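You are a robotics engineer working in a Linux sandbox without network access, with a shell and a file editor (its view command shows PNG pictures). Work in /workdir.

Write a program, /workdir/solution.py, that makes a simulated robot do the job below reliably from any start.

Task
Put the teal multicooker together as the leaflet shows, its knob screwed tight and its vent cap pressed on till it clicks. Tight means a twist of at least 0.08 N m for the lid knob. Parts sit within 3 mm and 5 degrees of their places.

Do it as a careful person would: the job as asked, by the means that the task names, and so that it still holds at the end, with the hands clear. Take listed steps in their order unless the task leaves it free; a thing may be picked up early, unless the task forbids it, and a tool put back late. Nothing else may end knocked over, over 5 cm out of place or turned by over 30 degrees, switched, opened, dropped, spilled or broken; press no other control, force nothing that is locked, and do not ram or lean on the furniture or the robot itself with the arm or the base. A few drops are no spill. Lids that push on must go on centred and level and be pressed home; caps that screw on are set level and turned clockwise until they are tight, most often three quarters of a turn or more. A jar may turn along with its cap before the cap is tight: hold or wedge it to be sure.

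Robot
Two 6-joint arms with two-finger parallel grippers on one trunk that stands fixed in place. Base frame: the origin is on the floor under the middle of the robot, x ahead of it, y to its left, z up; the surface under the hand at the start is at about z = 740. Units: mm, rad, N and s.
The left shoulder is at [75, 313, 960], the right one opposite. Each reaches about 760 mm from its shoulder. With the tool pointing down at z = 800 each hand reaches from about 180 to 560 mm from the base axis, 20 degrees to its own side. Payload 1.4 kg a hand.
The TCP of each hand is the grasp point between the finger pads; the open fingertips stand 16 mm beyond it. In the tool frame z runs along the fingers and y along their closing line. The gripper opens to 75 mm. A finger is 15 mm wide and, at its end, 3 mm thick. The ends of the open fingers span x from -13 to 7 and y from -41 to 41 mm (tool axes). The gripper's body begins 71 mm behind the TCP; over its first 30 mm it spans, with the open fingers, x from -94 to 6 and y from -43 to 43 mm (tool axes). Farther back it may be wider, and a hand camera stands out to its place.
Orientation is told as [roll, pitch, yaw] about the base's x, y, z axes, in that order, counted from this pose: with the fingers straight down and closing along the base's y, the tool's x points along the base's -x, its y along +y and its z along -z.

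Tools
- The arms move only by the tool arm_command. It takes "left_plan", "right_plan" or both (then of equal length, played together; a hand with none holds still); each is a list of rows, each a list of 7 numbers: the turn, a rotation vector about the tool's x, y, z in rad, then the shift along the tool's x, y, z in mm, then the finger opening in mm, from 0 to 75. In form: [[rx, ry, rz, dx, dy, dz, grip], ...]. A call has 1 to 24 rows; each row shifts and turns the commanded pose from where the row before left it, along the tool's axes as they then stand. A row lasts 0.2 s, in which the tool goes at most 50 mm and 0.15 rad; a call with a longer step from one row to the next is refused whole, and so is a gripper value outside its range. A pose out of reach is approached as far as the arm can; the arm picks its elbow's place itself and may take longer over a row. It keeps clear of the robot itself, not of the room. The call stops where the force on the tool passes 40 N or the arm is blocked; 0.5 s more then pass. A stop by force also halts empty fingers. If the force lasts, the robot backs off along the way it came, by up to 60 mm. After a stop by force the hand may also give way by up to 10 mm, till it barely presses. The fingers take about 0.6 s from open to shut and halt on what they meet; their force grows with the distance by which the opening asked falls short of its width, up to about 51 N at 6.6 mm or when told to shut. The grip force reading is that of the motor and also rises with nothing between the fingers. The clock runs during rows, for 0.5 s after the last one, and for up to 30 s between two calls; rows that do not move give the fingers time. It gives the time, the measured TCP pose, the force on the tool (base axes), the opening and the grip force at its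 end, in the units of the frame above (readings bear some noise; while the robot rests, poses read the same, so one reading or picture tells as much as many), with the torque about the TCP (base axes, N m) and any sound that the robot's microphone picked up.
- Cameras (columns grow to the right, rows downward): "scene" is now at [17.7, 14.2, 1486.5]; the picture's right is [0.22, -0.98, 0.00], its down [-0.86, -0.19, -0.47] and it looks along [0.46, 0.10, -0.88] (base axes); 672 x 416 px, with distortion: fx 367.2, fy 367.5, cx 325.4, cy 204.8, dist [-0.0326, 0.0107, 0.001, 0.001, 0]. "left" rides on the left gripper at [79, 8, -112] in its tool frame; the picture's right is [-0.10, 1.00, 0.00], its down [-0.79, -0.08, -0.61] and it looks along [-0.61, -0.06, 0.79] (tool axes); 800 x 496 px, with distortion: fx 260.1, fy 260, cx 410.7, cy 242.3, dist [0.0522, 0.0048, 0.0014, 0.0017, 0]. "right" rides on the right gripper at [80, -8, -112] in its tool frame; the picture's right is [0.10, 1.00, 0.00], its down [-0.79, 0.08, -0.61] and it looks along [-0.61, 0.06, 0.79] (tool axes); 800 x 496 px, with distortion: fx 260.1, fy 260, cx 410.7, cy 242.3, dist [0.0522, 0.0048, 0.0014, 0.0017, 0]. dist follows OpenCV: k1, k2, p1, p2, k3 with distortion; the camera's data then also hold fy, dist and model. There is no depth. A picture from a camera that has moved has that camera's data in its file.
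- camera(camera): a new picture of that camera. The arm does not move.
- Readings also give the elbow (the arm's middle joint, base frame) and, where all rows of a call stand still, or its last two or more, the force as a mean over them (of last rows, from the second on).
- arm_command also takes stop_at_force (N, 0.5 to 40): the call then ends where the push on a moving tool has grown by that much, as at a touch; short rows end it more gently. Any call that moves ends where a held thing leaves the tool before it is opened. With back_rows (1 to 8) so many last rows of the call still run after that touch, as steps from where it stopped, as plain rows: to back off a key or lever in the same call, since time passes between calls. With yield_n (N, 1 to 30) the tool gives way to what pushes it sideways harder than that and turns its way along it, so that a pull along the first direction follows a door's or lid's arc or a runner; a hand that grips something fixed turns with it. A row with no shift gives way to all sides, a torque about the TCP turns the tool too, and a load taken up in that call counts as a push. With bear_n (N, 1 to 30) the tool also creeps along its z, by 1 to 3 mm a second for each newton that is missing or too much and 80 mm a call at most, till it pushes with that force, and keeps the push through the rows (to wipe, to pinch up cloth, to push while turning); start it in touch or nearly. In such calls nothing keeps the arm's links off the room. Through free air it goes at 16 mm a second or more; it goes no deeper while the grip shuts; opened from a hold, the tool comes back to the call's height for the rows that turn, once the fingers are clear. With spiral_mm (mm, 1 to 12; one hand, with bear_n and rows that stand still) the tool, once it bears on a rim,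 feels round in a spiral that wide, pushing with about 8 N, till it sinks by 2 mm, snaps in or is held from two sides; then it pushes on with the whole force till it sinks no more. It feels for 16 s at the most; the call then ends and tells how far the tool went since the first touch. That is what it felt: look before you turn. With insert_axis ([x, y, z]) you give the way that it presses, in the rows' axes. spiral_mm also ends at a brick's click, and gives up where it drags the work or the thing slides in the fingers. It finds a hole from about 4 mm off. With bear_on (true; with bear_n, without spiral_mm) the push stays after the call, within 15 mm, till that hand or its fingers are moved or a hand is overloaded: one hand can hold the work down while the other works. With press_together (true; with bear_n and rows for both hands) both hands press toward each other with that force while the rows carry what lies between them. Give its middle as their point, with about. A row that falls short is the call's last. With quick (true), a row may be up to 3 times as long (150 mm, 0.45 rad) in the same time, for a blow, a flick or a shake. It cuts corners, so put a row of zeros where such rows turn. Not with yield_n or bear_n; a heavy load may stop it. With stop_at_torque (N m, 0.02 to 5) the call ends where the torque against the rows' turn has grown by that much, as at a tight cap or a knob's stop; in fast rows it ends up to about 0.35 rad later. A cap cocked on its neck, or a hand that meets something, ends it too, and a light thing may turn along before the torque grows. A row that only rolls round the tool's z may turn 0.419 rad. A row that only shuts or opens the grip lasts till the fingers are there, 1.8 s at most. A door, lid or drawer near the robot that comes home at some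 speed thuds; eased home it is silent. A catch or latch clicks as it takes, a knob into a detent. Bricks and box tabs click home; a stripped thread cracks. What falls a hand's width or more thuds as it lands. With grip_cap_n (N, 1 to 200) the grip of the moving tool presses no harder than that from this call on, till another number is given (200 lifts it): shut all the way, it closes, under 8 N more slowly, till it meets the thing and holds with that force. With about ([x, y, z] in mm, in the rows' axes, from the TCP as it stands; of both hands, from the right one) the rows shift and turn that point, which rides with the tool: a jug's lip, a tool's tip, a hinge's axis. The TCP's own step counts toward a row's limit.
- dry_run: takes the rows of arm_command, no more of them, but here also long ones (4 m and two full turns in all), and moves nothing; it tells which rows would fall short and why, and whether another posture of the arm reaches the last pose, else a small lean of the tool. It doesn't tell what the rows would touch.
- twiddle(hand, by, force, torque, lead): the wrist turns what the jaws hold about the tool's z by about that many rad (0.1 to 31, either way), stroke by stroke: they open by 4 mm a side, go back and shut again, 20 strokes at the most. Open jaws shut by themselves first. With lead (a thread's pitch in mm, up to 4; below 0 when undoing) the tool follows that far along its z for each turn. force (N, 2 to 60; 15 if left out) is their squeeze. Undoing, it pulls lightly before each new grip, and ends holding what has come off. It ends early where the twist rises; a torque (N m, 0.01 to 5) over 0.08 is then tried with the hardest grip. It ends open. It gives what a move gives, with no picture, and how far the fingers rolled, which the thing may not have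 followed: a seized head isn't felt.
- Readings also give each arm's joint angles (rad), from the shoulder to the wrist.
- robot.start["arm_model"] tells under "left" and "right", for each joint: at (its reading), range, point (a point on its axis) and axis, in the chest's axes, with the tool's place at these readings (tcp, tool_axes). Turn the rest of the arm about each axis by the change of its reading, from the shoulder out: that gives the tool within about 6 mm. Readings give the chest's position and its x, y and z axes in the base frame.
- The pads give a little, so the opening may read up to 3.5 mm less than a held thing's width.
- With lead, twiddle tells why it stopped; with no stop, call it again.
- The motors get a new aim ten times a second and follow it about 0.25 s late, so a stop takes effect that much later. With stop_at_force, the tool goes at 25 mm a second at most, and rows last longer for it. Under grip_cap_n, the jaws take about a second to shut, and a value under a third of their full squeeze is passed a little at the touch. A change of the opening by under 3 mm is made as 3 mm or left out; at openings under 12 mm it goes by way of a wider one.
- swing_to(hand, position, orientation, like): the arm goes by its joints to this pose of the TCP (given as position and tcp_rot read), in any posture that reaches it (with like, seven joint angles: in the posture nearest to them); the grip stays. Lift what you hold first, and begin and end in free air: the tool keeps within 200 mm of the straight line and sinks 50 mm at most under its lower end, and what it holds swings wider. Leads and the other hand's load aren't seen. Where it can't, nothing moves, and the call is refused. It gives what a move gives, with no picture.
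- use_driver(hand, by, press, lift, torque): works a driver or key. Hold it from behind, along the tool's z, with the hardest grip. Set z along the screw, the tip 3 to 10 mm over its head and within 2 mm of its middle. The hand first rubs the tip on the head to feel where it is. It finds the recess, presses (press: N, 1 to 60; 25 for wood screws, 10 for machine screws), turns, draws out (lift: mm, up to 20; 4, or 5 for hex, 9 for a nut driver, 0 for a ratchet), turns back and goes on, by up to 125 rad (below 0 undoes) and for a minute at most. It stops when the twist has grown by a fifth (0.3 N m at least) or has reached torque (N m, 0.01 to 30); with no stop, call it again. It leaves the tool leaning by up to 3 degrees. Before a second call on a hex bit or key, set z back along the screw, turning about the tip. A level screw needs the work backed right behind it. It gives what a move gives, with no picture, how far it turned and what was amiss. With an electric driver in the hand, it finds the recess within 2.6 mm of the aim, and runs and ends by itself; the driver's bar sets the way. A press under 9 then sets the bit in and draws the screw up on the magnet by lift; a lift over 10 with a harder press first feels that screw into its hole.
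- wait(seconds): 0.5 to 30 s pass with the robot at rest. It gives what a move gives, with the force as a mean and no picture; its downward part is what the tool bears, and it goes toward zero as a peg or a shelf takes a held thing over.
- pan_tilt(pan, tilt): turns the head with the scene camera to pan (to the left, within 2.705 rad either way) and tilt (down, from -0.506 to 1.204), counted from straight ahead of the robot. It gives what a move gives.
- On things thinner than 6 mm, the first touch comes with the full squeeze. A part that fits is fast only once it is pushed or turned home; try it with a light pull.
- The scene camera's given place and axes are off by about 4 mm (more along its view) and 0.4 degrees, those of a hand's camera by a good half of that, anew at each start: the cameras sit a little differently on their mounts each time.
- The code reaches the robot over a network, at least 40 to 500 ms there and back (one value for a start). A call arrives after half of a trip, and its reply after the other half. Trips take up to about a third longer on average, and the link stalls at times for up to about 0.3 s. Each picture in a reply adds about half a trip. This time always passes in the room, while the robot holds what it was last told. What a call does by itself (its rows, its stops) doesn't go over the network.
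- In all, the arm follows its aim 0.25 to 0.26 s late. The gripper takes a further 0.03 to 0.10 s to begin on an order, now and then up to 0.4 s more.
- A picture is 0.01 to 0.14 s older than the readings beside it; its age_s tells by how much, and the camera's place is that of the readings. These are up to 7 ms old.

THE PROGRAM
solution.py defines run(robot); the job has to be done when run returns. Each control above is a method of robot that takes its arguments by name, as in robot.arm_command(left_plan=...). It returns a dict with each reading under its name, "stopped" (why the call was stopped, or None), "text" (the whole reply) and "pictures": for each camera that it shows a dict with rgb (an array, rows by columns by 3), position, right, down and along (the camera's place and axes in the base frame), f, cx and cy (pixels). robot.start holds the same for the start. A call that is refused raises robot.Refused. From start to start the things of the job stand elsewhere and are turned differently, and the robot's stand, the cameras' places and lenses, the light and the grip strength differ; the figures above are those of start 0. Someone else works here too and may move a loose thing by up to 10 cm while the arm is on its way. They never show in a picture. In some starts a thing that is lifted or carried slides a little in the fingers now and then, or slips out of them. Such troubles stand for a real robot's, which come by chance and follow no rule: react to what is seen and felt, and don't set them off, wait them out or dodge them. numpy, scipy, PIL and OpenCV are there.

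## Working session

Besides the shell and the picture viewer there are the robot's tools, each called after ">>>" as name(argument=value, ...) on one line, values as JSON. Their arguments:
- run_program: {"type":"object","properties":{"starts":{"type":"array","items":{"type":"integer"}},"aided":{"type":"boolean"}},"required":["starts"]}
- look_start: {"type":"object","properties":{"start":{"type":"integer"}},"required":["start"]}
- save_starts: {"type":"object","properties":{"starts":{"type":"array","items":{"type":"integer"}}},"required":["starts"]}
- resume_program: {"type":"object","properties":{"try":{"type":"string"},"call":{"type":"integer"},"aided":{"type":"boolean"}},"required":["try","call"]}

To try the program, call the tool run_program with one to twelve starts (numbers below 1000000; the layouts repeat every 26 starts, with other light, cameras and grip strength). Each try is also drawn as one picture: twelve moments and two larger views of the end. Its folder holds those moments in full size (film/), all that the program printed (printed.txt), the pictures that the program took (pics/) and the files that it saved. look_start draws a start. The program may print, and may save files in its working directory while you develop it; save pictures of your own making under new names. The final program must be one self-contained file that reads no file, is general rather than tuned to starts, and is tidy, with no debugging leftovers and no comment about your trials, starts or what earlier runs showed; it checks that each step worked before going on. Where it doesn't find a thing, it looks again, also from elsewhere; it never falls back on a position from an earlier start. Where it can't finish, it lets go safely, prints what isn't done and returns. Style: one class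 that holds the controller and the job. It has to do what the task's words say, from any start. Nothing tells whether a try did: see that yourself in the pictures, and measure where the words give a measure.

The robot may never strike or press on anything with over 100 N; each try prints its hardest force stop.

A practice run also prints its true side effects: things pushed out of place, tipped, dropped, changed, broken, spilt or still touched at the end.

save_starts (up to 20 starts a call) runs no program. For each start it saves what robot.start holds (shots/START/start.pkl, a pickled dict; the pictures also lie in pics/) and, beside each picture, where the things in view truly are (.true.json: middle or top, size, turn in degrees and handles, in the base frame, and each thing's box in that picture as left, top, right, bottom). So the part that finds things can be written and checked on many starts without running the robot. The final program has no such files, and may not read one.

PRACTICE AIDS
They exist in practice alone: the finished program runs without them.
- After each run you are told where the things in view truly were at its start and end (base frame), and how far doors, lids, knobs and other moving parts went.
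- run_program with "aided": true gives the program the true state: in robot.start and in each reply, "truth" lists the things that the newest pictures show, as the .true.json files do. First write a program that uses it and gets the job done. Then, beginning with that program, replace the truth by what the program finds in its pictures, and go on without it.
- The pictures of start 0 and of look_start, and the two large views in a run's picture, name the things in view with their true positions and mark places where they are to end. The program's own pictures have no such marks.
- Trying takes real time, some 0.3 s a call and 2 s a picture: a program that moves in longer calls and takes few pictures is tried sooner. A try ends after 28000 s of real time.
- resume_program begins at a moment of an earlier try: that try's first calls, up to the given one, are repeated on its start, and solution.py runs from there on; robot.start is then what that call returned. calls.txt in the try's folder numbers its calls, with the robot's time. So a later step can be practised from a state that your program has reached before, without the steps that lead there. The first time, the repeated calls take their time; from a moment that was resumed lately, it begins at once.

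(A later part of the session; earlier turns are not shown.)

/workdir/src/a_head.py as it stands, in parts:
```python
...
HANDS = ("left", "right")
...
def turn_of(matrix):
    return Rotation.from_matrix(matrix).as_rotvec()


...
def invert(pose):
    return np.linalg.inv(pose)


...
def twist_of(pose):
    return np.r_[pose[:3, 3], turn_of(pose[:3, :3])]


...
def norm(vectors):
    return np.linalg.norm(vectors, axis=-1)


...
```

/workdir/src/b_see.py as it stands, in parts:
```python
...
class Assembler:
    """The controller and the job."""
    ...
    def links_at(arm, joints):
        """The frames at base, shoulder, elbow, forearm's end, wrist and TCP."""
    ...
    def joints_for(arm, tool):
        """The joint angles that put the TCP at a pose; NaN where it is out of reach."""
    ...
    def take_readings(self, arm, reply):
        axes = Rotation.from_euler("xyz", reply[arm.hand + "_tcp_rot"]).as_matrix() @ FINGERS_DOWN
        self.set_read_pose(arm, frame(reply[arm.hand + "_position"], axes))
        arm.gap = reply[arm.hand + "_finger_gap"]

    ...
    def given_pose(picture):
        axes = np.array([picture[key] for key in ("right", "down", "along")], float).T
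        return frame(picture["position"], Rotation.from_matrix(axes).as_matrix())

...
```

```bash
cd /workdir; cat > dev/t40.py <<'E'
"""the TCP as told by a picture's camera pose against the reply before it"""
exec(open('/workdir/dev/load.py').read())
np.set_printoptions(precision=2)
for f in sys.argv[1:]:
    log=pickle.load(open(f+'/log.pkl','rb')); A=Assembler(SimpleNamespace(start=log[0][2])); D={h:[] for h in HANDS}; last=None
    for n,k,r in log[1:]:
        if n=='camera' and k['camera'] in HANDS and last:
            arm=A.arms[k['camera']]; A.take_readings(arm,last); P=A.given_pose(r['pictures'][k['camera']])@invert(arm.mount)
            D[k['camera']].append(twist_of(invert(arm.read)@P)*[1,1,1,1e3,1e3,1e3])
        elif 'left_position' in r: last=r
    for h in HANDS:
        d=np.array(D[h]); print(f[5:],h,len(d),'mean',d.mean(0),'std',d.std(0))
E
python3 dev/t40.py runs/035_start16* runs/035_start18*; python3 - <<'E'
import pickle
log=pickle.load(open('/workdir/runs/036_start160/log.pkl','rb'))
for i in (520,521): print(log[i][2]['text'][:900]); print(log[i][1])
print(log[522][2]['text'][:500], log[522][2]['pictures'])
E
```

```text
035_start160 left 144 mean [-0.19  0.54  0.33 -1.03  1.03  0.16] std [0.63 0.49 0.33 1.06 0.93 1.  ]
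035_start160 right 57 mean [-0.21  0.08 -0.01  0.46 -0.67  0.24] std [0.33 0.36 0.3  1.21 0.94 1.24]
035_start162 left 98 mean [-0.37  0.43  0.05  0.38  0.25 -0.74] std [0.75 0.59 0.36 0.91 0.82 1.09]
035_start162 right 92 mean [ 0.43 -0.05  0.23  0.99 -0.25  0.36] std [0.43 0.34 0.34 1.03 0.85 0.94]
035_start164 left 103 mean [-0.77 -0.11 -0.18  0.35  0.75 -0.78] std [0.5  0.81 0.33 0.95 0.82 0.86]
035_start164 right 38 mean [ 0.12  0.3  -0.29  0.98 -0.77 -0.08] std [0.28 0.61 0.19 0.92 1.05 1.04]
035_start167 left 161 mean [0.   0.34 0.34 0.16 0.61 0.69] std [0.45 0.59 0.33 1.16 0.81 0.81]
035_start167 right 43 mean [-0.06 -0.01 -0.07  0.68 -1.58 -1.11] std [0.36 0.43 0.29 0.88 1.01 1.33]
035_start168 left 94 mean [-0.31  0.27  0.09 -1.26  0.25  0.63] std [0.66 0.61 0.36 0.88 0.9  1.27]
035_start168 right 37 mean [ 0.22  0.04  0.18 -0.83 -0.12 -0.14] std [0.26 0.36 0.21 0.86 0.86 0.93]
035_start182 left 104 mean [-0.21 -0.26 -0.2   0.16  0.62 -0.73] std [0.67 0.69 0.22 0.84 0.95 0.72]
035_start182 right 27 mean [-0.19 -0.23 -0.27  1.37  0.49  0.81] std [0.26 0.42 0.19 1.17 0.58 1.26]
035_start184 left 116 mean [ 0.3  -0.48 -0.18 -0.54  1.41 -0.07] std [0.81 0.48 0.4  0.97 0.93 0.71]
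035_start184 right 27 mean [-0.43 -0.11 -0.25  0.26  0.24 -0.67] std [0.31 0.31 0.25 0.96 0.82 0.72]
035_start185 left 71 mean [0.34 0.12 0.32 0.18 0.4  0.24] std [0.49 0.64 0.36 1.08 1.26 1.08]
035_start185 right 24 mean [-0.23 -0.17 -0.1  -1.    0.16 -0.71] std [0.45 0.49 0.41 0.96 1.06 0.73]
time: 817.4
left_position: [314.0, 236.7, 855.1]
left_tcp_rot: [0.012, -0.691, -1.105]
left_wrist_force: [-1.7, -1.2, -0.5]
left_torque: [0.06, 0.02, 0.04]
left_finger_gap: 29.2
left_grasp_force: 50.5
left_joint angles: [0.0, -0.134, 0.0, 2.541, 0.367, 0.972, -0.986]
left_elbow: [44.9, 299.9, 1221.9]
right_position: [346.5, -300.0, 1267.5]
right_tcp_rot: [0.006, -1.143, -0.009]
right_wrist_force: [0.0, 0.3, 0.5]
right_torque: [0.01, -0.02, -0.02]
right_finger_gap: 46.1
right_grasp_force: 0.2
right_joint angles: [0.002, -0.344, 0.0, 1.248, 1.096, 1.574, 0.003]
right_elbow: [-8.9, -299.8, 1209.1]
left joints allow a turn about the tool's z of: [1.047, -3.316]
chest position: [-0.0, 0.1, 960.0]
chest axes: [[1.0, 0.0, 0.0], [0.0, 1.0, 0.0], [0.0, 0.0, 1.0]]
head pan, tilt: [0.051, 1.0]
{'left_plan': [[-0.002821494, -0.018489106, 0.016051551, -4.037994383, 2.39548367, 1.259410652, 0.0]]}
time: 818.2
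left_position: [317.2, 235.3, 853.3]
left_tcp_rot: [0.021, -0.695, -1.114]
left_wrist_force: [-0.9, 1.5, 1.5]
left_torque: [0.02, 0.02, -0.01]
left_finger_gap: 29.2
left_grasp_force: 50.5
left_joint angles: [0.005, -0.124, 0.0, 2.541, 0.347, 0.972, -0.983]
left_elbow: [48.0, 300.1, 1222.1]
right_position: [346.5, -300.0, 1267.5]
right_tcp_rot: [0.006, -1.143, -0.009]
right_wrist_force: [0.0, -0.4, -0.2]
right_torque: [-0.01, 0.0, 0.02]
right_finger_gap: 46.1
right_grasp_force: 0.2
right_joint angles: [0.002, -0.344, 0.0, 1.248, 1.096, 1.574, 0.003]
right_elbow: [-8.9, -299.8, 1209.1]
left joints allow a turn about the tool's z of: [1.047, -3.316]
chest position: [-0.0, 0.1, 960.0]
chest axes: [[1.0, 0.0, 0.0], [0.0, 1.0, 0.0], [0.0, 0.0, 1.0]]
head pan, tilt: [0.051, 1.0]
{'left_plan': [[0.00064063, -0.006067921, 0.003098334, 0.847027018, 0.315435961, 3.791401878, 0.0]]}
taken {'left': {'position': array([263.3, 356.1, 888.8]), 'right': array([0.9198, 0.3845, 0.0787]), 'down': array([ 0.0134, -0.231 ,  0.9728]), 'along': array([ 0.3922, -0.8938, -0.2177]), 'f': 260.1, 'cx': 410.7, 'cy': 242.3, 'fy': 260.0, 'dist': array([0.0522, 0.0048, 0.0014, 0.0017, 0.    ]), 'model': 'radial', 'age_s': 0.036}}
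```

```bash
cd /workdir; cat > dev/t41.py <<'E'
"""does the arm still move after a reply? joint changes between a reply and the picture, against the last move"""
exec(open('/workdir/dev/load.py').read())
np.set_printoptions(precision=2)
X=[];Y=[];Z=[];K=[]
for f in sys.argv[1:]:
    log=pickle.load(open(f+'/log.pkl','rb')); A=Assembler(SimpleNamespace(start=log[0][2])); rs=[]; x={h:[] for h in HANDS}; M={h:[] for h in HANDS}
    for n,k,r in log[1:]:
        if n=='camera' and k['camera'] in HANDS and len(rs)>1:
            h=k['camera']; arm=A.arms[h]; A.take_readings(arm,rs[-2][1]); P0=arm.read; q0=arm.joints; A.take_readings(arm,rs[-1][1])
            G=A.given_pose(r['pictures'][h]); P=G@invert(arm.mount); M[h].append(twist_of(invert(arm.read)@G))
            if h+'_plan' in rs[-1][0]:
                rows=np.array(rs[-1][0][h+'_plan'])
                x[h].append(np.r_[twist_of(invert(arm.read)@P)[:3],(A.joints_for(arm,P)-arm.joints)*1e3,(arm.joints-q0)*1e3,len(rows),norm(rows[:,3:6]).sum(),rows[-1,3:6]])
        elif 'left_position' in r: rs.append((k,r))
    for h in HANDS:
        a=np.array(x[h]); a[:,:9]-=np.median(a[:,:9],0); X.append(a)
    print(f[5:],*[np.median(M[h],0)*[1,1,1,57.3,57.3,57.3] for h in HANDS])
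X=np.vstack(X)
for lo,hi in ((0,.01),(.01,3),(3,6),(6,12),(12,30),(30,100),(100,1e4)):
    m=(X[:,16]>=lo)&(X[:,16]<hi); a=X[m]
    print('move',lo,hi,m.sum(),'rms',np.sqrt((a[:,:3]**2).mean(0)),'joint change along its last move',(a[:,3:9]*np.sign(a[:,9:15])).mean(0),'rms',np.sqrt((a[:,3:9]**2).mean(0)))
E
python3 dev/t41.py runs/035_start1[68]* runs/034_start1[0-3]*
```

```text
035_start160 [  79.37    7.24 -112.03  -28.43  -31.41   91.77] [  79.25   -7.81 -111.92  -30.53  -27.76   81.11]
035_start162 [  79.91    7.4  -112.23  -28.45  -31.36   91.79] [  79.46   -8.   -111.91  -30.58  -27.73   81.11]
035_start164 [  80.05    8.22 -112.25  -28.43  -31.39   91.79] [  79.8    -8.1  -112.09  -30.55  -27.74   81.11]
035_start167 [  78.94    7.36 -111.91  -28.45  -31.32   91.74] [  79.3    -7.81 -111.96  -30.58  -27.69   81.08]
035_start168 [  79.87    7.3  -112.1   -28.49  -31.34   91.71] [  79.54   -8.14 -112.    -30.61  -27.72   81.01]
035_start182 [  79.8     8.59 -112.14  -28.48  -31.37   91.79] [  79.79   -7.89 -112.15  -30.57  -27.75   81.12]
035_start184 [  79.03    8.47 -112.04  -28.45  -31.4    91.83] [  79.55   -7.33 -112.02  -30.54  -27.78   81.11]
035_start185 [  78.61    8.25 -111.68  -28.46  -31.34   91.77] [  79.41   -7.44 -112.08  -30.63  -27.7    81.09]
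034_start105 [  78.93    8.33 -112.03  -28.42  -31.33   91.73] [  79.71   -7.53 -112.05  -30.56  -27.65   81.1 ]
034_start109 [  80.21    7.55 -112.37  -28.56  -31.32   91.8 ] [  79.68   -8.11 -112.09  -30.7   -27.78   81.07]
034_start111 [  79.98    8.11 -112.22  -28.48  -31.31   91.71] [  79.73   -7.96 -112.15  -30.63  -27.67   81.07]
034_start114 [  79.5     8.51 -112.17  -28.46  -31.32   91.76] [  79.71   -7.72 -112.18  -30.61  -27.67   81.1 ]
034_start127 [  78.82    8.24 -111.98  -28.45  -31.35   91.75] [  79.4    -7.42 -111.9   -30.6   -27.71   81.1 ]
034_start139 [  79.59    8.33 -112.04  -28.38  -31.47   91.85] [  79.8    -7.64 -111.98  -30.47  -27.82   81.17]
move 0 0.01 286 rms [0.5  0.52 0.23] joint change along its last move [-0.03  0.01 -0.14 -0.04 -0.16 -0.26] rms [1.47 2.45 3.79 2.04 1.08 1.6 ]
move 0.01 3 229 rms [0.53 0.58 0.34] joint change along its last move [-0.25 -0.29 -0.09 -0.34 -0.01 -0.24] rms [2.07 2.43 3.71 3.12 1.31 2.71]
move 3 6 176 rms [0.48 0.54 0.34] joint change along its last move [-0.55 -0.26  0.12  0.22 -0.34 -0.24] rms [1.72 2.13 3.45 2.34 1.13 1.63]
move 6 12 84 rms [0.5  0.53 0.32] joint change along its last move [-0.18  0.01 -0.13  0.05 -0.03 -0.35] rms [1.56 2.49 4.05 2.41 0.97 1.59]
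move 12 30 519 rms [0.69 0.68 0.42] joint change along its last move [-0.08 -0.52 -0.67 -0.34 -0.19 -0.09] rms [2.49 2.99 4.39 2.52 1.3  2.61]
move 30 100 348 rms [0.58 0.63 0.34] joint change along its last move [-0.38 -0.25  0.16  0.1  -0.34 -0.49] rms [1.9  2.71 4.11 2.31 1.13 1.75]
move 100 10000.0 397 rms [0.48 0.55 0.3 ] joint change along its last move [ 0.01  0.11 -0.18 -0.24 -0.06 -0.03] rms [1.71 2.42 3.33 1.96 1.18 1.61]
```

```bash
cd /workdir; cat > dev/t42.py <<'E'
"""is the offset between replies and pictures the same from one look to the next?"""
exec(open('/workdir/dev/load.py').read())
np.set_printoptions(precision=2)
X=[]
for f in sys.argv[1:]:
    log=pickle.load(open(f+'/log.pkl','rb')); A=Assembler(SimpleNamespace(start=log[0][2])); last=None; prev={}
    for n,k,r in log[1:]:
        if n=='camera' and k['camera'] in HANDS and last:
            h=k['camera']; arm=A.arms[h]; A.take_readings(arm,last); P=A.given_pose(r['pictures'][h])@invert(arm.mount)
            d=np.r_[(P-arm.read)[:3,3],turn_of(P[:3,:3]@arm.read[:3,:3].T)*1e3]
            if h in prev: X.append(np.r_[norm((P-prev[h][0])[:3,3]),last['time']-prev[h][2],d-prev[h][1],d])
            prev[h]=P,d,last['time']
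        elif 'left_position' in r: last=r
X=np.array(X)
for lo,hi in ((0,1),(1,3),(3,6),(6,12),(12,30),(30,60),(60,150),(150,1e4)):
    a=X[(X[:,0]>=lo)&(X[:,0]<hi)]; print('apart',lo,hi,len(a),'dt %.0f'%np.median(a[:,1]),'change rms',np.sqrt((a[:,2:8]**2).mean(0)),'offset rms',np.sqrt((a[:,8:]**2).mean(0)))
E
python3 dev/t42.py runs/035_start1[68]* runs/034_start1[0-3]*
```

```text
apart 0 1 111 dt 2 change rms [0.27 0.39 0.36 1.09 1.34 1.43] offset rms [0.6  0.63 0.36 1.04 1.15 0.97]
apart 1 3 204 dt 4 change rms [0.35 0.5  0.36 1.09 1.27 1.39] offset rms [0.62 0.69 0.38 1.09 1.17 1.17]
apart 3 6 80 dt 6 change rms [0.47 0.64 0.3  1.16 1.19 1.53] offset rms [0.73 0.72 0.35 1.02 1.05 1.16]
apart 6 12 134 dt 10 change rms [1.28 1.37 0.54 1.88 2.1  1.3 ] offset rms [0.72 0.7  0.38 1.14 1.28 1.12]
apart 12 30 787 dt 3 change rms [0.66 0.79 0.39 1.26 1.46 1.37] offset rms [0.69 0.78 0.41 1.25 1.32 1.25]
apart 30 60 273 dt 4 change rms [0.56 0.68 0.4  1.19 1.37 1.43] offset rms [0.62 0.69 0.43 1.16 1.3  1.2 ]
apart 60 150 61 dt 12 change rms [0.51 0.76 0.38 1.06 1.23 1.63] offset rms [0.47 0.73 0.38 1.19 1.08 1.25]
apart 150 10000.0 361 dt 18 change rms [0.7  0.78 0.38 1.39 1.69 1.53] offset rms [0.54 0.62 0.38 1.23 1.32 1.29]
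```

```bash
cd /workdir; cat > dev/t43.py <<'E'
"""what explains the offset between replies and pictures?"""
exec(open('/workdir/dev/load.py').read())
np.set_printoptions(precision=2)
for f in sys.argv[1:]:
  log=pickle.load(open(f+'/log.pkl','rb')); A=Assembler(SimpleNamespace(start=log[0][2]))
  for h in HANDS[:1]:
    arm=A.arms[h]; last=None; F=[];F2=[];Y=[]; q=None; play=np.zeros(6); E=[]
    for n,k,r in log[1:]:
        if n=='camera' and k['camera']==h and last:
            A.take_readings(arm,last); G=A.given_pose(r['pictures'][h]); P=G@invert(arm.mount)
            d=np.r_[(P-arm.read)[:3,3],turn_of(P[:3,:3]@arm.read[:3,:3].T)*300]
            L=A.links_at(arm,q+1e-3*np.vstack([np.zeros(6),np.eye(6)]))[:,5]
            J=np.array([np.r_[(l-L[0])[:3,3],turn_of(l[:3,:3]@L[0,:3,:3].T)*300] for l in L[1:]]).T
            R=np.kron(np.eye(2),P[:3,:3]); F.append(np.c_[J*play,R]); Y.append(d)
            E.append(np.r_[(L[0]-arm.read)[:3,3],(L[0]-P)[:3,3]])
        elif 'left_position' in r:
            last=r; q1=np.array(r[h+'_joint angles'])[[0,1,3,4,5,6]]
            if q is not None: play=np.clip(play+(q1-q)/0.002,-1,1)
            q=q1
    F=np.vstack(F);Y=np.concatenate(Y); c=np.linalg.lstsq(F,Y,rcond=None)[0]; c0=np.linalg.lstsq(F[:,6:],Y,rcond=None)[0]
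    print(f[5:],h,'mrad',c[:6],'rms',(Y-F[:,6:]@c0).reshape(-1,6).std(0)[:3],'->',(Y-F@c).reshape(-1,6).std(0)[:3],'FK-reply, FK-picture',np.std(E,0))
E
python3 dev/t43.py runs/035_start1[68]* runs/034_start1[0-1]*
```

```text
035_start160 left mrad [ 0.25 -0.19  0.1  -0.28  0.18 -0.03] rms [0.42 0.4  0.23] -> [0.42 0.41 0.23] FK-reply, FK-picture [33.87 91.09 18.06 33.74 91.38 17.96]
035_start162 left mrad [ 0.25 -0.02  0.33  0.03  0.04 -0.03] rms [0.39 0.5  0.3 ] -> [0.39 0.5  0.29] FK-reply, FK-picture [34.95 41.97 11.22 34.59 42.55 11.18]
035_start164 left mrad [ 0.14 -0.15  0.17 -0.1  -0.23 -0.03] rms [0.34 0.48 0.28] -> [0.36 0.46 0.28] FK-reply, FK-picture [34.2  78.77 12.36 34.63 79.46 12.26]
035_start167 left mrad [-0.01 -0.08 -0.05 -0.21  0.12  0.03] rms [0.38 0.33 0.27] -> [0.38 0.33 0.26] FK-reply, FK-picture [ 28.7  103.51  22.22  28.43 103.57  22.27]
035_start168 left mrad [ 0.03 -0.05  0.21 -0.3   0.42  0.06] rms [0.35 0.48 0.26] -> [0.35 0.47 0.26] FK-reply, FK-picture [43.97 96.31 18.36 43.8  96.77 18.23]
035_start182 left mrad [ 0.1  -0.21  0.33  0.33 -0.3  -0.19] rms [0.47 0.35 0.18] -> [0.47 0.35 0.18] FK-reply, FK-picture [28.23 70.51 13.09 28.67 70.7  13.07]
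035_start184 left mrad [-0.26  0.16 -0.1   0.02  0.19 -0.06] rms [0.49 0.42 0.3 ] -> [0.49 0.41 0.3 ] FK-reply, FK-picture [33.61 53.3  10.69 34.15 52.76 10.66]
035_start185 left mrad [-0.49 -0.11  0.15  0.02  0.    0.1 ] rms [0.34 0.57 0.33] -> [0.35 0.52 0.33] FK-reply, FK-picture [12.75 30.62  3.75 12.67 30.3   3.75]
034_start105 left mrad [ 0.1   0.08  0.27  0.44 -0.09 -0.03] rms [0.36 0.4  0.22] -> [0.35 0.4  0.21] FK-reply, FK-picture [27.96 82.25 14.58 28.13 81.96 14.53]
034_start109 left mrad [ 0.   -0.3   0.16  0.18 -0.37 -0.35] rms [0.37 0.53 0.28] -> [0.36 0.52 0.29] FK-reply, FK-picture [45.65 64.9  10.85 46.06 65.59 10.77]
034_start111 left mrad [ 0.14 -0.24  0.35 -0.08 -0.17 -0.03] rms [0.37 0.41 0.28] -> [0.38 0.39 0.27] FK-reply, FK-picture [33.13 76.93 12.38 33.56 77.59 12.22]
034_start114 left mrad [-0.33 -0.04  0.45  0.27 -0.54 -0.17] rms [0.54 0.47 0.43] -> [0.5  0.49 0.41] FK-reply, FK-picture [49.65 74.64 15.01 50.23 74.73 14.93]
```

```bash
cd /workdir; cat > dev/t42.py <<'E'
"""is the offset between replies and pictures the same from one look to the next?"""
exec(open('/workdir/dev/load.py').read())
np.set_printoptions(precision=2)
X=[]
for f in sys.argv[1:]:
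    log=pickle.load(open(f+'/log.pkl','rb')); A=Assembler(SimpleNamespace(start=log[0][2])); last=None; prev={}; S={h:np.zeros((3,3)) for h in HANDS}
    for n,k,r in log[1:]:
        if n=='camera' and k['camera'] in HANDS and last:
            h=k['camera']; arm=A.arms[h]; A.take_readings(arm,last); P=A.given_pose(r['pictures'][h])@invert(arm.mount)
            d=(invert(arm.read)@P)[:3,3]
            if h in prev: X.append(np.r_[norm((P-prev[h])[:3,3])+100*norm(turn_of(P[:3,:3].T@prev[h][:3,:3])),norm(d),norm(d-S[h])])
            prev[h]=P; S[h]+=np.array([[1],[.6],[.3]])*(d-S[h])
        elif 'left_position' in r: last=r
X=np.array(X)
for lo,hi in ((0,1),(1,3),(3,6),(6,12),(12,30),(30,60),(60,150),(150,1e4)):
    a=X[(X[:,0]>=lo)&(X[:,0]<hi)]; print('apart',lo,hi,len(a),'rms left with gain 0, 1, .6, .3',np.sqrt((a[:,1:]**2).mean(0)))
E
python3 dev/t42.py runs/035_start1[68]* runs/034_start1[0-3]*
```

```text
apart 0 1 58 rms left with gain 0, 1, .6, .3 [0.93 0.55 0.41 0.47]
apart 1 3 183 rms left with gain 0, 1, .6, .3 [1.01 0.69 0.52 0.54]
apart 3 6 125 rms left with gain 0, 1, .6, .3 [1.04 0.66 0.56 0.58]
apart 6 12 31 rms left with gain 0, 1, .6, .3 [0.99 0.71 0.66 0.71]
apart 12 30 602 rms left with gain 0, 1, .6, .3 [0.93 0.66 0.65 0.7 ]
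apart 30 60 291 rms left with gain 0, 1, .6, .3 [1.03 0.81 0.74 0.78]
apart 60 150 91 rms left with gain 0, 1, .6, .3 [0.95 0.87 0.78 0.82]
apart 150 10000.0 630 rms left with gain 0, 1, .6, .3 [1.17 1.58 1.36 1.19]
```

```bash
cd /workdir; cat dev/t32.py; python3 dev/t31.py cup runs/035_* | cut -c1-150
```

```text
"""t32.py part 'shape expression;...' folders: replays the looks from the grasp to the entry with other models; bias against the cooker"""
exec(open('/workdir/dev/load.py').read())
import re
name=sys.argv[1]; variants=sys.argv[2].split(';'); R={v:[] for v in variants}
def octa(w,c): return [(w,c-w),(w,w-c),(w-c,w),(c-w,w),(-w,w-c),(-w,c-w),(c-w,-w),(w-c,-w)]
def cup(w,c,i,lo=0,hi=52): return solid(prism(octa(w,c),lo,hi,GREY,axis=2)+prism(octa(i,1.5),hi-.1,hi+.1,BLACK,axis=2))
def paddle(r=12.9,k=1.0,lo=0): return solid(lathe((0,lo,WHITE),(r,lo,WHITE),(r,21,WHITE),(8.3,74,WHITE),(0,74))+prism([(y*k,z) for y,z in BLADE]+[(-y*k,z) for y,z in reversed(BLADE)],-1.7,1.7,WHITE))
for f in sys.argv[3:]:
    L=open(f+'/trace.txt').read().split('\n'); ins=[k for k,l in enumerate(L) if 'INSERT '+name in l]
    if not ins: continue
    k0=max(k for k in range(ins[0]) if 'TAKE '+name in L[k]); steps=[]; n=0
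    if int(re.search(r'tilt (-?\d+)',L[k0]).group(1))<0: continue
    for k in range(k0,len(L)):
        if ' look ' in L[k]: steps.append(int(L[k].split()[0])); n+=k>ins[0]
        if 'fingers 0' in L[k]: steps.append(-int(L[k].split()[0]))
        if n==2: break
    log=loadlog(f)
    for var in variants:
        SHAPES[name]=eval(var); A,v=at(f,steps[0],log); p=A.parts[name]; arm=v.arm; A.set_fingers=lambda *a:None; A.watch=lambda *a:None
        for i in steps:
            A.take_readings(arm,log[abs(i)][2] if i<0 else log[i-1][2] if 'left_position' in log[i-1][2] else log[i][2])
            if i<0: A.grip(arm,p,p.grips[0]); continue
            A.robot.camera=lambda camera:log[i][2]
            v=A.look(arm.hand,p,*[A.parts['cooker']]*(i>=steps[-2]))
        T={NAMES[t['name']]:t for t in log[i][2]['truth'] if t['name'] in NAMES}; c=A.parts['cooker']
        C=upright(T['cooker']['centre'],T['cooker']['yaw']*DEG)@frame((0,2.5,-52.4))
        d=carry(invert(c.pose)@A.place_of(p),[p.shape.middle*[0,0,0]+[0,0,26 if name=='cup' else 67.3]])[0]-carry(invert(C),[T[name]['centre']])[0]
        eye=carry(invert(c.pose),[A.eye_of(v)[:3,3]])[0]-carry(invert(c.pose),[A.place_of(p)[:3,3]])[0]; e=eye[:2]/norm(eye[:2])
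        R[var].append([d[:2]@e,d[1]*e[0]-d[0]*e[1],d[2],v.shares[name]*10])
for var in variants: r=np.array(R[var]); print(var,'toward eye, across, up, share: mean',r.mean(0),'sd',r.std(0),'n',len(r))
035s114 l46 n1 [0.4 0.  0.9] || 035s148 l32 n1 [0.5 0.4 0.3] || 035s160 l40 n8 [0.9 0.1 1.1]; l60 n8 [ 1.1 -0.1 -0. ] || 035s162 r40 n8 [-0.5  4.9  0.
mean [0.3 0.5 0.8] sd [0.8 2.1 0.9]
```

```bash
cd /workdir; ls; wc -l src/*; cat mk.sh; cat src/a_head.py
```

```text
__pycache__
dev
final_v1.py
layouts.txt
m0.png
m1.png
m2.png
mk.sh
pics
runs
shots
solution.py
src
start0
tab.py
v.png
   290 src/a_head.py
   594 src/b_see.py
   165 src/c_find.py
   294 src/d_plan.py
   134 src/e_move.py
   424 src/f_job.py
     4 src/z_run.py
  1905 total
#!/bin/bash
# usage: mk.sh [dev files...]  (no args: final program)
cd /workdir && cat src/[a-y]_*.py "$@" > solution.py && python3 -m py_compile solution.py && wc -l solution.py
"""Puts the mini multicooker together in the order of its leaflet.

Every part is a small solid model. The models are fitted to the edges in the
pictures, and one Kalman filter holds the parts' poses together with the errors
of the arms and cameras, so the arms are calibrated as they work. Grasps and
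paths are planned on the same models. Units are mm, rad and N; poses are 4 x 4
matrices, and a part's origin is the middle of its underside.
"""
import itertools
from collections import namedtuple
from functools import partial
from types import SimpleNamespace

import cv2
import numpy as np
from scipy.spatial import ConvexHull
from scipy.spatial.transform import Rotation

HANDS = ("left", "right")
TABLE_Z, TABLE_WIDTH = 740.0, 1045.0
DEG = np.pi / 180
UP = np.array([0.0, 0.0, 1.0])
FINGERS_DOWN = np.diag([-1.0, 1.0, -1.0])


# ------------------------------------------------------------------ poses

def turn(vector):
    """The matrix of a rotation vector, or of each in an array of them."""
    return Rotation.from_rotvec(np.nan_to_num(np.reshape(vector, (-1, 3)))).as_matrix().reshape(np.shape(vector) + (3,))


def turn_of(matrix):
    return Rotation.from_matrix(matrix).as_rotvec()


def frame(position=(0, 0, 0), axes=np.eye(3)):
    position, axes = np.asarray(position, float), np.asarray(axes, float)
    pose = np.zeros(np.broadcast_shapes(position.shape[:-1], axes.shape[:-2]) + (4, 4))
    pose[..., :3, :3], pose[..., :3, 3], pose[..., 3, 3] = axes, position, 1
    return pose


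def upright(position, yaw=0.0):
    return frame(position, turn(np.multiply.outer(yaw, UP)))


def invert(pose):
    return np.linalg.inv(pose)


def carry(pose, points):
    """Points (n x 3) taken through one pose or a stack of poses."""
    return np.asarray(points, float) @ np.swapaxes(pose[..., :3, :3], -1, -2) + pose[..., None, :3, 3]


def twist(six):
    return frame(six[:3], turn(six[3:]))


def twist_of(pose):
    return np.r_[pose[:3, 3], turn_of(pose[:3, :3])]


def adjoint(pose):
    """Takes a twist in the pose's own axes into the frame in which the pose is told."""
    axes = pose[:3, :3]
    return np.block([[axes, np.cross(pose[:3, 3], axes.T).T], [np.zeros((3, 3)), axes]])


def shifted(pose, by):
    return frame(by) @ pose


def between(start, end, share):
    step = turn_of(start[:3, :3].T @ end[:3, :3])
    return frame(start[:3, 3] + share * (end[:3, 3] - start[:3, 3]), start[:3, :3] @ turn(share * step))


def along(corners, shares):
    """Points on the line through the corners (rows), from share 0 at the first to 1 at the last."""
    return np.array([np.interp(shares, np.linspace(0, 1, len(corners)), column) for column in corners.T]).T


def yaw_of(pose):
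    return np.arctan2(pose[1, 0] - pose[0, 1], pose[0, 0] + pose[1, 1])


def tilt_of(pose):
    return np.arccos(np.clip(pose[2, 2], -1, 1))


def wrap(angle, period=2 * np.pi):
    return (angle + period / 2) % period - period / 2


def norm(vectors):
    return np.linalg.norm(vectors, axis=-1)


# ----------------------------------------------------------------- solids

WOOD, TEAL, RED, BLACK, WHITE, STEEL, LINING, GREY, SHADE, ROBOT = range(10)
COLOURS = np.array([[217, 184, 128], [80, 145, 128], [160, 45, 30], [35, 34, 32], [205, 195, 175], [170, 163, 150],
                    [170, 163, 150], [92, 84, 72], [108, 102, 94], [35, 34, 32]], float)


def lathe(*profile, x=0.0):
    """A turned solid about an upright axis; each (r, z, colour) starts a stretch of its profile."""
    return [("cone", x, *a[:2], *b[:2], a[2]) for a, b in zip(profile, profile[1:])]


def hull(corners, colour, lines=()):
    planes = np.unique(ConvexHull(corners).equations.round(6), axis=0)
    return [("hull", planes, colour, np.array(corners, float), list(lines))]


def prism(outline, low, high, colour, axis=0):
    """A convex outline, drawn out along an axis."""
    ends = [[np.insert(np.array(corner, float), axis, level) for corner in outline] for level in (low, high)]
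    lines = [(end[i - 1], end[i]) for end in ends for i in range(len(outline))]
    return hull(ends[0] + ends[1], colour, lines + (list(zip(*ends)) if len(outline) <= 8 else []))


def box(x0, x1, y0, y1, z0, z1, colour):
    return prism([(y0, z0), (y1, z0), (y1, z1), (y0, z1)], x0, x1, colour)


def solid(pieces):
    cones = np.array([p[1:] for p in pieces if p[0] == "cone"], float).reshape(-1, 6)
    hulls = [p[1:] for p in pieces if p[0] == "hull"]
    rings = np.unique(np.vstack([cones[:, :3], cones[:, [0, 3, 4]]]), axis=0)
    around = np.arange(24) * 15 * DEG
    corners = np.vstack([h[2] for h in hulls] + [
        np.c_[x + r * np.cos(around), r * np.sin(around), np.full(24, z)] for x, r, z in rings])
    middle = (corners.min(0) + corners.max(0)) / 2
    return SimpleNamespace(
        cones=cones, hulls=[h[:2] for h in hulls], rings=rings[rings[:, 1] > 0], corners=corners,
        lines=np.array([line for h in hulls for line in h[3]], float).reshape(-1, 2, 3),
        middle=middle, size=norm(corners - middle).max() + 1, height=corners[:, 2].max())


def first_hit(shape, eye, rays):
    """How far each unit ray from the eye runs till it meets the solid, and the colour there."""
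    depth, colour = np.full(len(rays), np.inf), np.full(len(rays), WOOD)
    near = np.flatnonzero(norm(np.cross(rays, shape.middle - eye)) < shape.size)
    if not len(near):
        return depth, colour
    rays, found, colours = rays[near], [], []
    with np.errstate(all="ignore"):
        x, r0, z0, r1, z1, paint = shape.cones.T
        dr, dz = r1 - r0, z1 - z0
        u, v, w = rays.T[:, :, None]
        lift = dz * r0 + dr * (eye[2] - z0)
        a = dz ** 2 * (u * u + v * v) - (dr * w) ** 2
        b = dz ** 2 * ((eye[0] - x) * u + eye[1] * v) - lift * dr * w
        c = dz ** 2 * ((eye[0] - x) ** 2 + eye[1] ** 2) - lift ** 2
        root = np.sqrt(np.where(dz == 0, 0, b * b - a * c))
        for t in ((-b - root) / a, (-b + root) / a):
            r, z = np.hypot(eye[0] - x + t * u, eye[1] + t * v), eye[2] + t * w
            share = np.where(dz == 0, (r - r0) / dr, (z - z0) / dz)
            found.append(np.where((share >= 0) & (share <= 1) & (t > 0), t, np.inf))
            colours.extend(paint)
        for planes, paint in shape.hulls:
            slope = rays @ planes[:, :3].T
            t = -(planes[:, :3] @ eye + planes[:, 3]) / slope
            enter, leave = np.where(slope < 0, t, 0).max(1), np.where(slope >= 0, t, np.inf).min(1)
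            found.append(np.where((enter < leave) & (enter > 0), enter, np.inf)[:, None])
            colours.append(paint)
    found = np.hstack(found)
    depth[near], colour[near] = found.min(1), np.array(colours)[found.argmin(1)]
    return depth, colour


def distance_to(shape, points):
    """Distance of points from the solid's surface."""
    x, r0, z0, r1, z1, _ = shape.cones.T
    r = np.hypot(points[..., :1] - x, points[..., 1:2]) - r0
    z = points[..., 2:] - z0
    share = np.clip((r * (r1 - r0) + z * (z1 - z0)) / ((r1 - r0) ** 2 + (z1 - z0) ** 2), 0, 1)
    gap = np.hypot(r - share * (r1 - r0), z - share * (z1 - z0)).min(-1, initial=np.inf)
    for planes, _ in shape.hulls:
        over = points @ planes[:, :3].T + planes[:, 3]
        gap = np.minimum(gap, norm(np.maximum(over, 0)) if len(planes) == 6 else over.max(-1))
    return gap


def outline_points(shape, eye, spacing):
    """Points, with their directions, on all that may show as an edge from the eye."""
    points, directions, lines = [], [], list(shape.lines)
    for x, r, z in shape.rings:
        count = int(np.clip(2 * np.pi * r / spacing, 10, 90))
        angle = np.arctan2(eye[1], eye[0] - x) + np.arange(count) * 2 * np.pi / count
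        points.append(np.c_[x + r * np.cos(angle), r * np.sin(angle), np.full(count, z)])
        directions.append(np.c_[-np.sin(angle), np.cos(angle), np.zeros(count)])
    for x, r0, z0, r1, z1, _ in shape.cones:
        if abs(z1 - z0) > max(4, abs(r1 - r0)):
            grazing = (r0 + (r1 - r0) * (eye[2] - z0) / (z1 - z0)) / np.hypot(eye[0] - x, eye[1])
            for side in (-1, 1) if abs(grazing) < 1 else ():
                angle = np.arctan2(eye[1], eye[0] - x) + side * np.arccos(grazing)
                lines.append(np.array([[x + r * np.cos(angle), r * np.sin(angle), z]
                                       for r, z in ((r0, z0), (r1, z1))]))
    for start, end in lines:
        length = norm(end - start)
        count = int(min(length / spacing + 0.7, 16))
        points.append(start + np.outer((np.arange(count) + 0.5) / max(count, 1), end - start))
        directions.append(np.tile((end - start) / length, (count, 1)))
    return np.vstack(points), np.vstack(directions)


HOLDER_X, HOLDER_TOP, VENT_X, VENT_TOP = 104.0, 60.0, 43.1, 28.7
BLADE = [(8.5, 74), (18.8, 91), (22, 101), (21.7, 111), (19.8, 123), (15.8, 130), (9, 134.3)]
CUP = np.array([(1, -0.82), (1, 0.82), (0.82, 1), (-0.82, 1), (-1, 0.82), (-1, -0.82), (-0.82, -1), (0.82, -1)])
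LID = lathe((0, 0, STEEL), (61, 0, STEEL), (61, 7, STEEL), (69, 7, STEEL), (69, 9.6, STEEL), (42, 16, STEEL),
            (11, 18, BLACK), (11, 34, BLACK), (2.9, 34, STEEL), (2.9, 46, STEEL), (0, 46))
CAP = [(0, 0, RED), (10, 0, RED), (10, 16, RED), (8.5, 17.7, RED), (0, 17.7, RED)]
KNOB = [(0, 0, BLACK), (11, 0, BLACK), (11, 16, BLACK), (16.7, 16, BLACK), (16.7, 26.4, BLACK), (14.1, 29.9, BLACK),
        (0, 29.9, BLACK)]
CAP_ON_LID = lathe(*[(r, z + 18, colour) for r, z, colour in CAP], x=VENT_X)
KNOB_ON_LID = lathe(*[(r, z + 34, colour) for r, z, colour in KNOB[1:]])
SHAPES = {
    "cooker": solid(
        lathe((79.8, 4, TEAL), (79.8, 102.7, TEAL), (77.7, 104.8, TEAL), (66.6, 104.8, TEAL), (66.6, 101.2, LINING),
              (66.6, 38, LINING), (0, 38))
        + box(-125, -77, -21, 21, 30, HOLDER_TOP, WHITE) + box(77, 125, -21, 21, 30, HOLDER_TOP, WHITE)
        + box(-HOLDER_X - 17, -HOLDER_X + 17, -17, 17, HOLDER_TOP - 0.1, HOLDER_TOP + 0.1, SHADE)
        + lathe((14, HOLDER_TOP + 0.1, SHADE), (0, HOLDER_TOP + 0.1), x=HOLDER_X)
        + box(-27.5, 27.5, -85, -74, 22, 62, WHITE)),
    "pot": solid(lathe((0, 0, BLACK), (64, 0, BLACK), (65.5, 3, BLACK), (65.5, 85, BLACK), (62.2, 85, BLACK),
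                       (62.2, 4, BLACK), (0, 4))),
    "rack": solid(lathe((0, 9, STEEL), (57.6, 9, STEEL), (57.6, 11.4, STEEL), (7.9, 11.4, BLACK),
                        (7.9, 49, BLACK), (0, 49))),
    "basket": solid(lathe((0, 0, WHITE), (56, 0, WHITE), (60, 17, WHITE), (67, 18, WHITE), (67, 46, WHITE),
                          (62.5, 46, WHITE), (62.5, 22, WHITE), (53, 4, WHITE), (0, 4))),
    "lid": solid(LID + lathe((4.6, 15, GREY), (4.6, VENT_TOP - 1, STEEL), (2.6, VENT_TOP, BLACK), (0, VENT_TOP),
                             x=VENT_X)),
    "cap": solid(lathe(*CAP)),
    "knob": solid(lathe(*KNOB)),
    "cup": solid(prism(14.7 * CUP, 0.9, 51.9, GREY, axis=2) + prism(12.6 * CUP, 51.8, 52, BLACK, axis=2)),
    "paddle": solid(lathe((0, 0.4, WHITE), (12.7, 0.4, WHITE), (12.7, 21, WHITE), (8.3, 74, WHITE), (0, 74))
                    + prism(BLADE + [(-y, z) for y, z in reversed(BLADE)], -1.7, 1.7, WHITE)),
}
# The lid once each of these has become a part of it.
LID_WITH = {"cap": solid(LID + CAP_ON_LID), "knob": solid(LID[:-3] + CAP_ON_LID + KNOB_ON_LID)}
# The turn after which a part looks the same again; 0 for a round one.
PERIODS = {"cooker": 360 * DEG, "lid": 360 * DEG, "cup": 90 * DEG, "paddle": 180 * DEG}

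# The finger on the tool's +y side, with its pad at y = 0: sections (z, back edge, thickness), the solid
# between them, and the two edges of it that the hand camera sees.
SECTIONS = [(16.5, -8, 2.6), (-12, -28, 8.5), (-40, -60, 22), (-70, -92, 27)]
FINGER = solid([piece for pair in zip(SECTIONS, SECTIONS[1:]) for piece in hull(
    [(x, y, z) for z, back, thick in pair for x in (7.5, back) for y in (-0.3, thick)], ROBOT)])
FINGER_EDGES = [((6.5, 2.9, 12), (6.5, 7.1, -10)), ((-10.5, 0.4, 12), (-29.7, 0.4, -16))]
RAIL = solid(box(-92, 9, -62, 62, -95, -60, ROBOT))

# How a part is held: the pads' middle at this distance from its axis and height, the width between the
# fingers, their opening around it, the hand's headings in the part's frame and its best tilt (degrees), and a
# surcharge.
Grip = namedtuple("Grip", "radius height width opening headings tilt cost", defaults=(range(0, 360, 15), 10, 0.0))
GRIPS = {
    "cooker": [Grip(73.5, 84, 13.5, 34)],
    "pot": [Grip(63.8, 78, 3.3, 22)],
    "rack": [Grip(0, 30, 15.4, 34), Grip(0, 41, 15.4, 34, cost=2.0)],
    "basket": [Grip(64.8, 33, 4.5, 22)],
    "lid": [Grip(0, 30, 22, 40)],
    "cap": [Grip(0, 13, 20, 38)],
    "knob": [Grip(0, 23, 33, 52)],
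    "cup": [Grip(0, 40, 29.6, 46, (0, 90, 180, 270), 38), Grip(0, 45, 29.6, 46, (0, 90, 180, 270), 38, 2.0)],
    "paddle": [Grip(0, 104, 3.5, 26, (90, 270)), Grip(0, 116, 3.5, 26, (90, 270), cost=2.0),
               Grip(0, 112, 3.5, 44, (60, 75, 105, 120, 240, 255, 285, 300), cost=12.0)],
}
LID_BY_KNOB = [Grip(0, 57, 33, 52)]
PAD = np.array([-1.0, 0.0, 9.0])
WEIGHTS = {"cooker": 9.0, "pot": 1.5, "rack": 0.5, "basket": 0.7, "lid": 1.0}

# The leaflet's parts in their order: the part that each goes on, its place there, its height above that place
# where it meets the rim or pin that takes it, and where it comes to rest if it isn't pressed or screwed.
Seat = namedtuple("Seat", "under place entry proud", defaults=(0.0,))
SEATS = {
    "pot": Seat("cooker", (0, 0, 39.5), 65.3),
    "rack": Seat("pot", (0, 0, 4.4), 80.6),
    "basket": Seat("pot", (0, 0, 67), 18),
    "lid": Seat("basket", (0, 0, 39), 7),
    "cap": Seat("lid", (VENT_X, 0, 18), 10.7, 1.0),
    "knob": Seat("lid", (0, 0, 34), 12, 4.0),
    "cup": Seat("cooker", (-HOLDER_X, 0, 34.7), 25.3),
    "paddle": Seat("cooker", (HOLDER_X, 0, 34.7), 25.3),
}
KNOB_PITCH = 1.0
KNOB_HEIGHT = sum(SEATS[name].place[2] for name in ("pot", "basket", "lid", "knob"))
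```

```bash
cd /workdir; cat src/e_move.py
```

```text
    # -------------------------------------------------------------- moving
    # arm.aim is the command in joint angles. It runs ahead of the readings by what the arm's push
    # needs, and by a bias that is learnt from each free move's miss.

    STIFFNESS = np.array([80e3, 80e3, 80e3, 10e3, 10e3, 10e3])
    PARKED = np.array([0.0, -0.35, 1.25, 1.1, np.pi / 2, 0.0])

    def call(self, control, **arguments):
        try:
            reply = getattr(self.robot, control)(**arguments)
        except self.robot.Refused as refusal:
            raise Setback(f"the robot refused {control}: {refusal}") from refusal
        self.heard += reply.get("heard") or ""
        for arm in self.arms.values():
            self.take_readings(arm, reply)
        return reply

    def command(self, arm, aims):
        """Runs a row to each aim, and checks that the hand still has its part. False if they were cut short."""
        steps = self.steps_between(arm, np.vstack([arm.aim, aims])).round(9)
        reply = self.call("arm_command", **{arm.hand + "_plan": [[*step, float(arm.opening)] for step in steps.tolist()]})
        arm.aim, complete = aims[-1], not reply["stopped"] and "out of reach" not in reply["text"]
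        if not complete:
            arm.aim, arm.bias, arm.push = arm.joints, np.zeros(6), max(arm.push, 0.0)
        if arm.held and not arm.opening and arm.gap < 1.2:
            self.lose(arm)
        return complete

    def lose(self, arm):
        part, arm.push, arm.bias = arm.held, 0.0, np.zeros(6)
        self.hand_over(part, None)
        if part.seated:
            self.loosen(part, 2.0, tilt=2 * DEG, yaw=5 * DEG, rise=3.0)
        else:
            self.forget(part)
        raise Setback(f"the {part.name} slipped out of the fingers")

    def send(self, arm, aims, pace):
        """Leads the command through joint angles, at about so many mm a row. False if it was cut short."""
        corners = np.vstack([arm.aim, aims])
        fine = along(corners, np.linspace(0, 1, 12 * len(corners) - 11))
        steps = self.steps_between(arm, fine)
        gone = np.r_[0, np.cumsum(np.maximum(norm(steps[:, 3:]), 330 * norm(steps[:, :3])) + 1e-9)]
        time = np.linspace(0, 1, int(gone[-1] / pace) + 2)
        eased = time - 0.55 * np.sin(2 * np.pi * time) / (2 * np.pi)
        aims = along(fine, np.interp(eased * gone[-1], gone, np.linspace(0, 1, len(fine))))
        return all(self.command(arm, aims[first:first + 24]) for first in range(1, len(aims), 24))

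    def steps_between(self, arm, joints):
        poses = self.links_at(arm, joints)[:, 5]
        steps = invert(poses[:-1]) @ poses[1:]
        return np.c_[turn_of(steps[:, :3, :3]), steps[:, :3, 3]]

    def working_point(self, arm):
        """The point of the tool's frame that has to be put exactly: the held part's foot, or the pads."""
        return arm.held.pose[:3, 3] if arm.held else PAD

    def give(self, arm, joints):
        """How far the joints give way to each newton that bears down on the working point."""
        nudged = joints[..., None, :] + 1e-3 * np.vstack([np.zeros(6), np.eye(6)])
        heights = carry(self.links_at(arm, nudged)[..., 5, :, :], [self.working_point(arm)])[..., 0, 2]
        return (heights[..., 1:] - heights[..., :1]) / 1e-3 / self.STIFFNESS

    def hardest_push(self, arm, joints):
        """The most that the arm can bear down with before its command is too far ahead of it."""
        sag = self.links_at(arm, joints + self.give(arm, joints))[..., 5, :3, :] - self.links_at(arm, joints)[..., 5, :3, :]
        return np.minimum(105 / norm(sag[..., 3]), 0.48 / norm(norm(sag[..., :3])))

    def drive(self, arm, path, pace=28.0, learn=True):
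        """Moves through joint readings, allowing for friction and load."""
        path = np.atleast_2d(path)
        if not np.isfinite(path).all():
            raise Setback("a pose is out of reach")
        aims = np.clip(path + arm.bias + arm.push * self.give(arm, path), arm.limits[:, 0] + 0.01, arm.limits[:, 1] - 0.01)
        arrived = self.send(arm, aims, pace)
        if arrived and learn:
            arm.bias = arm.bias + 0.6 * np.clip(path[-1] - arm.joints, -0.04, 0.04)
        return arrived

    def slide(self, arm, tool, pace=12.0, learn=True):
        """Moves the TCP straight to a true pose."""
        start = self.tool(arm)
        count = int(norm(tool[:3, 3] - start[:3, 3]) / 25 + norm(turn_of(start[:3, :3].T @ tool[:3, :3])) / 0.2) + 1
        poses = np.array([between(start, tool, (k + 1) / count) for k in range(count)])
        return self.drive(arm, self.joints_to_reach(arm, poses), pace, learn)

    def miss(self, arm, tool):
        """How far the working point lies from where it would be with the TCP at this pose."""
        point = [self.working_point(arm)]
        return (carry(self.tool(arm), point) - carry(tool, point))[0]

    def settle(self, arm, tool, within, tries=6):
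        """Corrects the pose till the working point is within so many mm sideways."""
        for attempt in range(tries):
            miss = self.miss(arm, tool)
            twisted = norm(turn_of(self.tool(arm)[:3, :3].T @ tool[:3, :3]))
            if norm(miss[:2]) < within * (1 + 0.1 * attempt) and abs(miss[2]) < 1.0 + within and twisted < 0.02:
                return
            if attempt >= 2 and norm(miss) > 12 or not self.slide(arm, tool):
                raise Setback(f"the {arm.hand} hand is held up")

    def travel(self, arm, joints):
        """Moves through free air to these joint readings, with the other arm out of the way."""
        if not np.isfinite(joints).all():
            raise Setback("a pose is out of reach")
        for other in self.arms.values():
            if other is not arm:
                self.park(other)
        arrived = self.drive(arm, self.route(arm, joints), 20.0 if arm.held else 28.0)
        if not arrived or norm(self.miss(arm, self.true_links(arm, joints)[5])) > 30:
            raise Setback(f"the {arm.hand} arm was stopped on its way")

    def park(self, arm):
        """Lifts the arm out of the way and out of the scene camera's sight."""
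        if np.abs(arm.joints - self.PARKED).max() > 0.1:
            self.drive(arm, self.route(arm, self.PARKED) if self.bounds else self.PARKED)

    def set_fingers(self, arm, opening):
        arm.opening = opening
        self.command(arm, [arm.aim] * 2)

    def look(self, camera, *wanted):
        """Takes a picture and measures the parts in it. view.shares tells how well each was seen."""
        view = self.make_view(camera, self.robot.camera(camera=camera)["pictures"][camera])
        if view.arm and not view.arm.held and np.trace(self.cover[np.ix_(*[view.arm.rows[12:15]] * 2)]) > 1.5:
            self.measure_fingers(view)
        view.shares = self.measure_all(view, {part.name for part in wanted})
        if self.front_lead < 100 and (view.shares.get("cooker") or 0) > 0.6:
            self.check_front(view)
        for part in {part.name: part for part in wanted}.values():
            if not part.aimed and not part.holder and view.shares[part.name]:
                self.measure_yaw(view, part)
        return view
```

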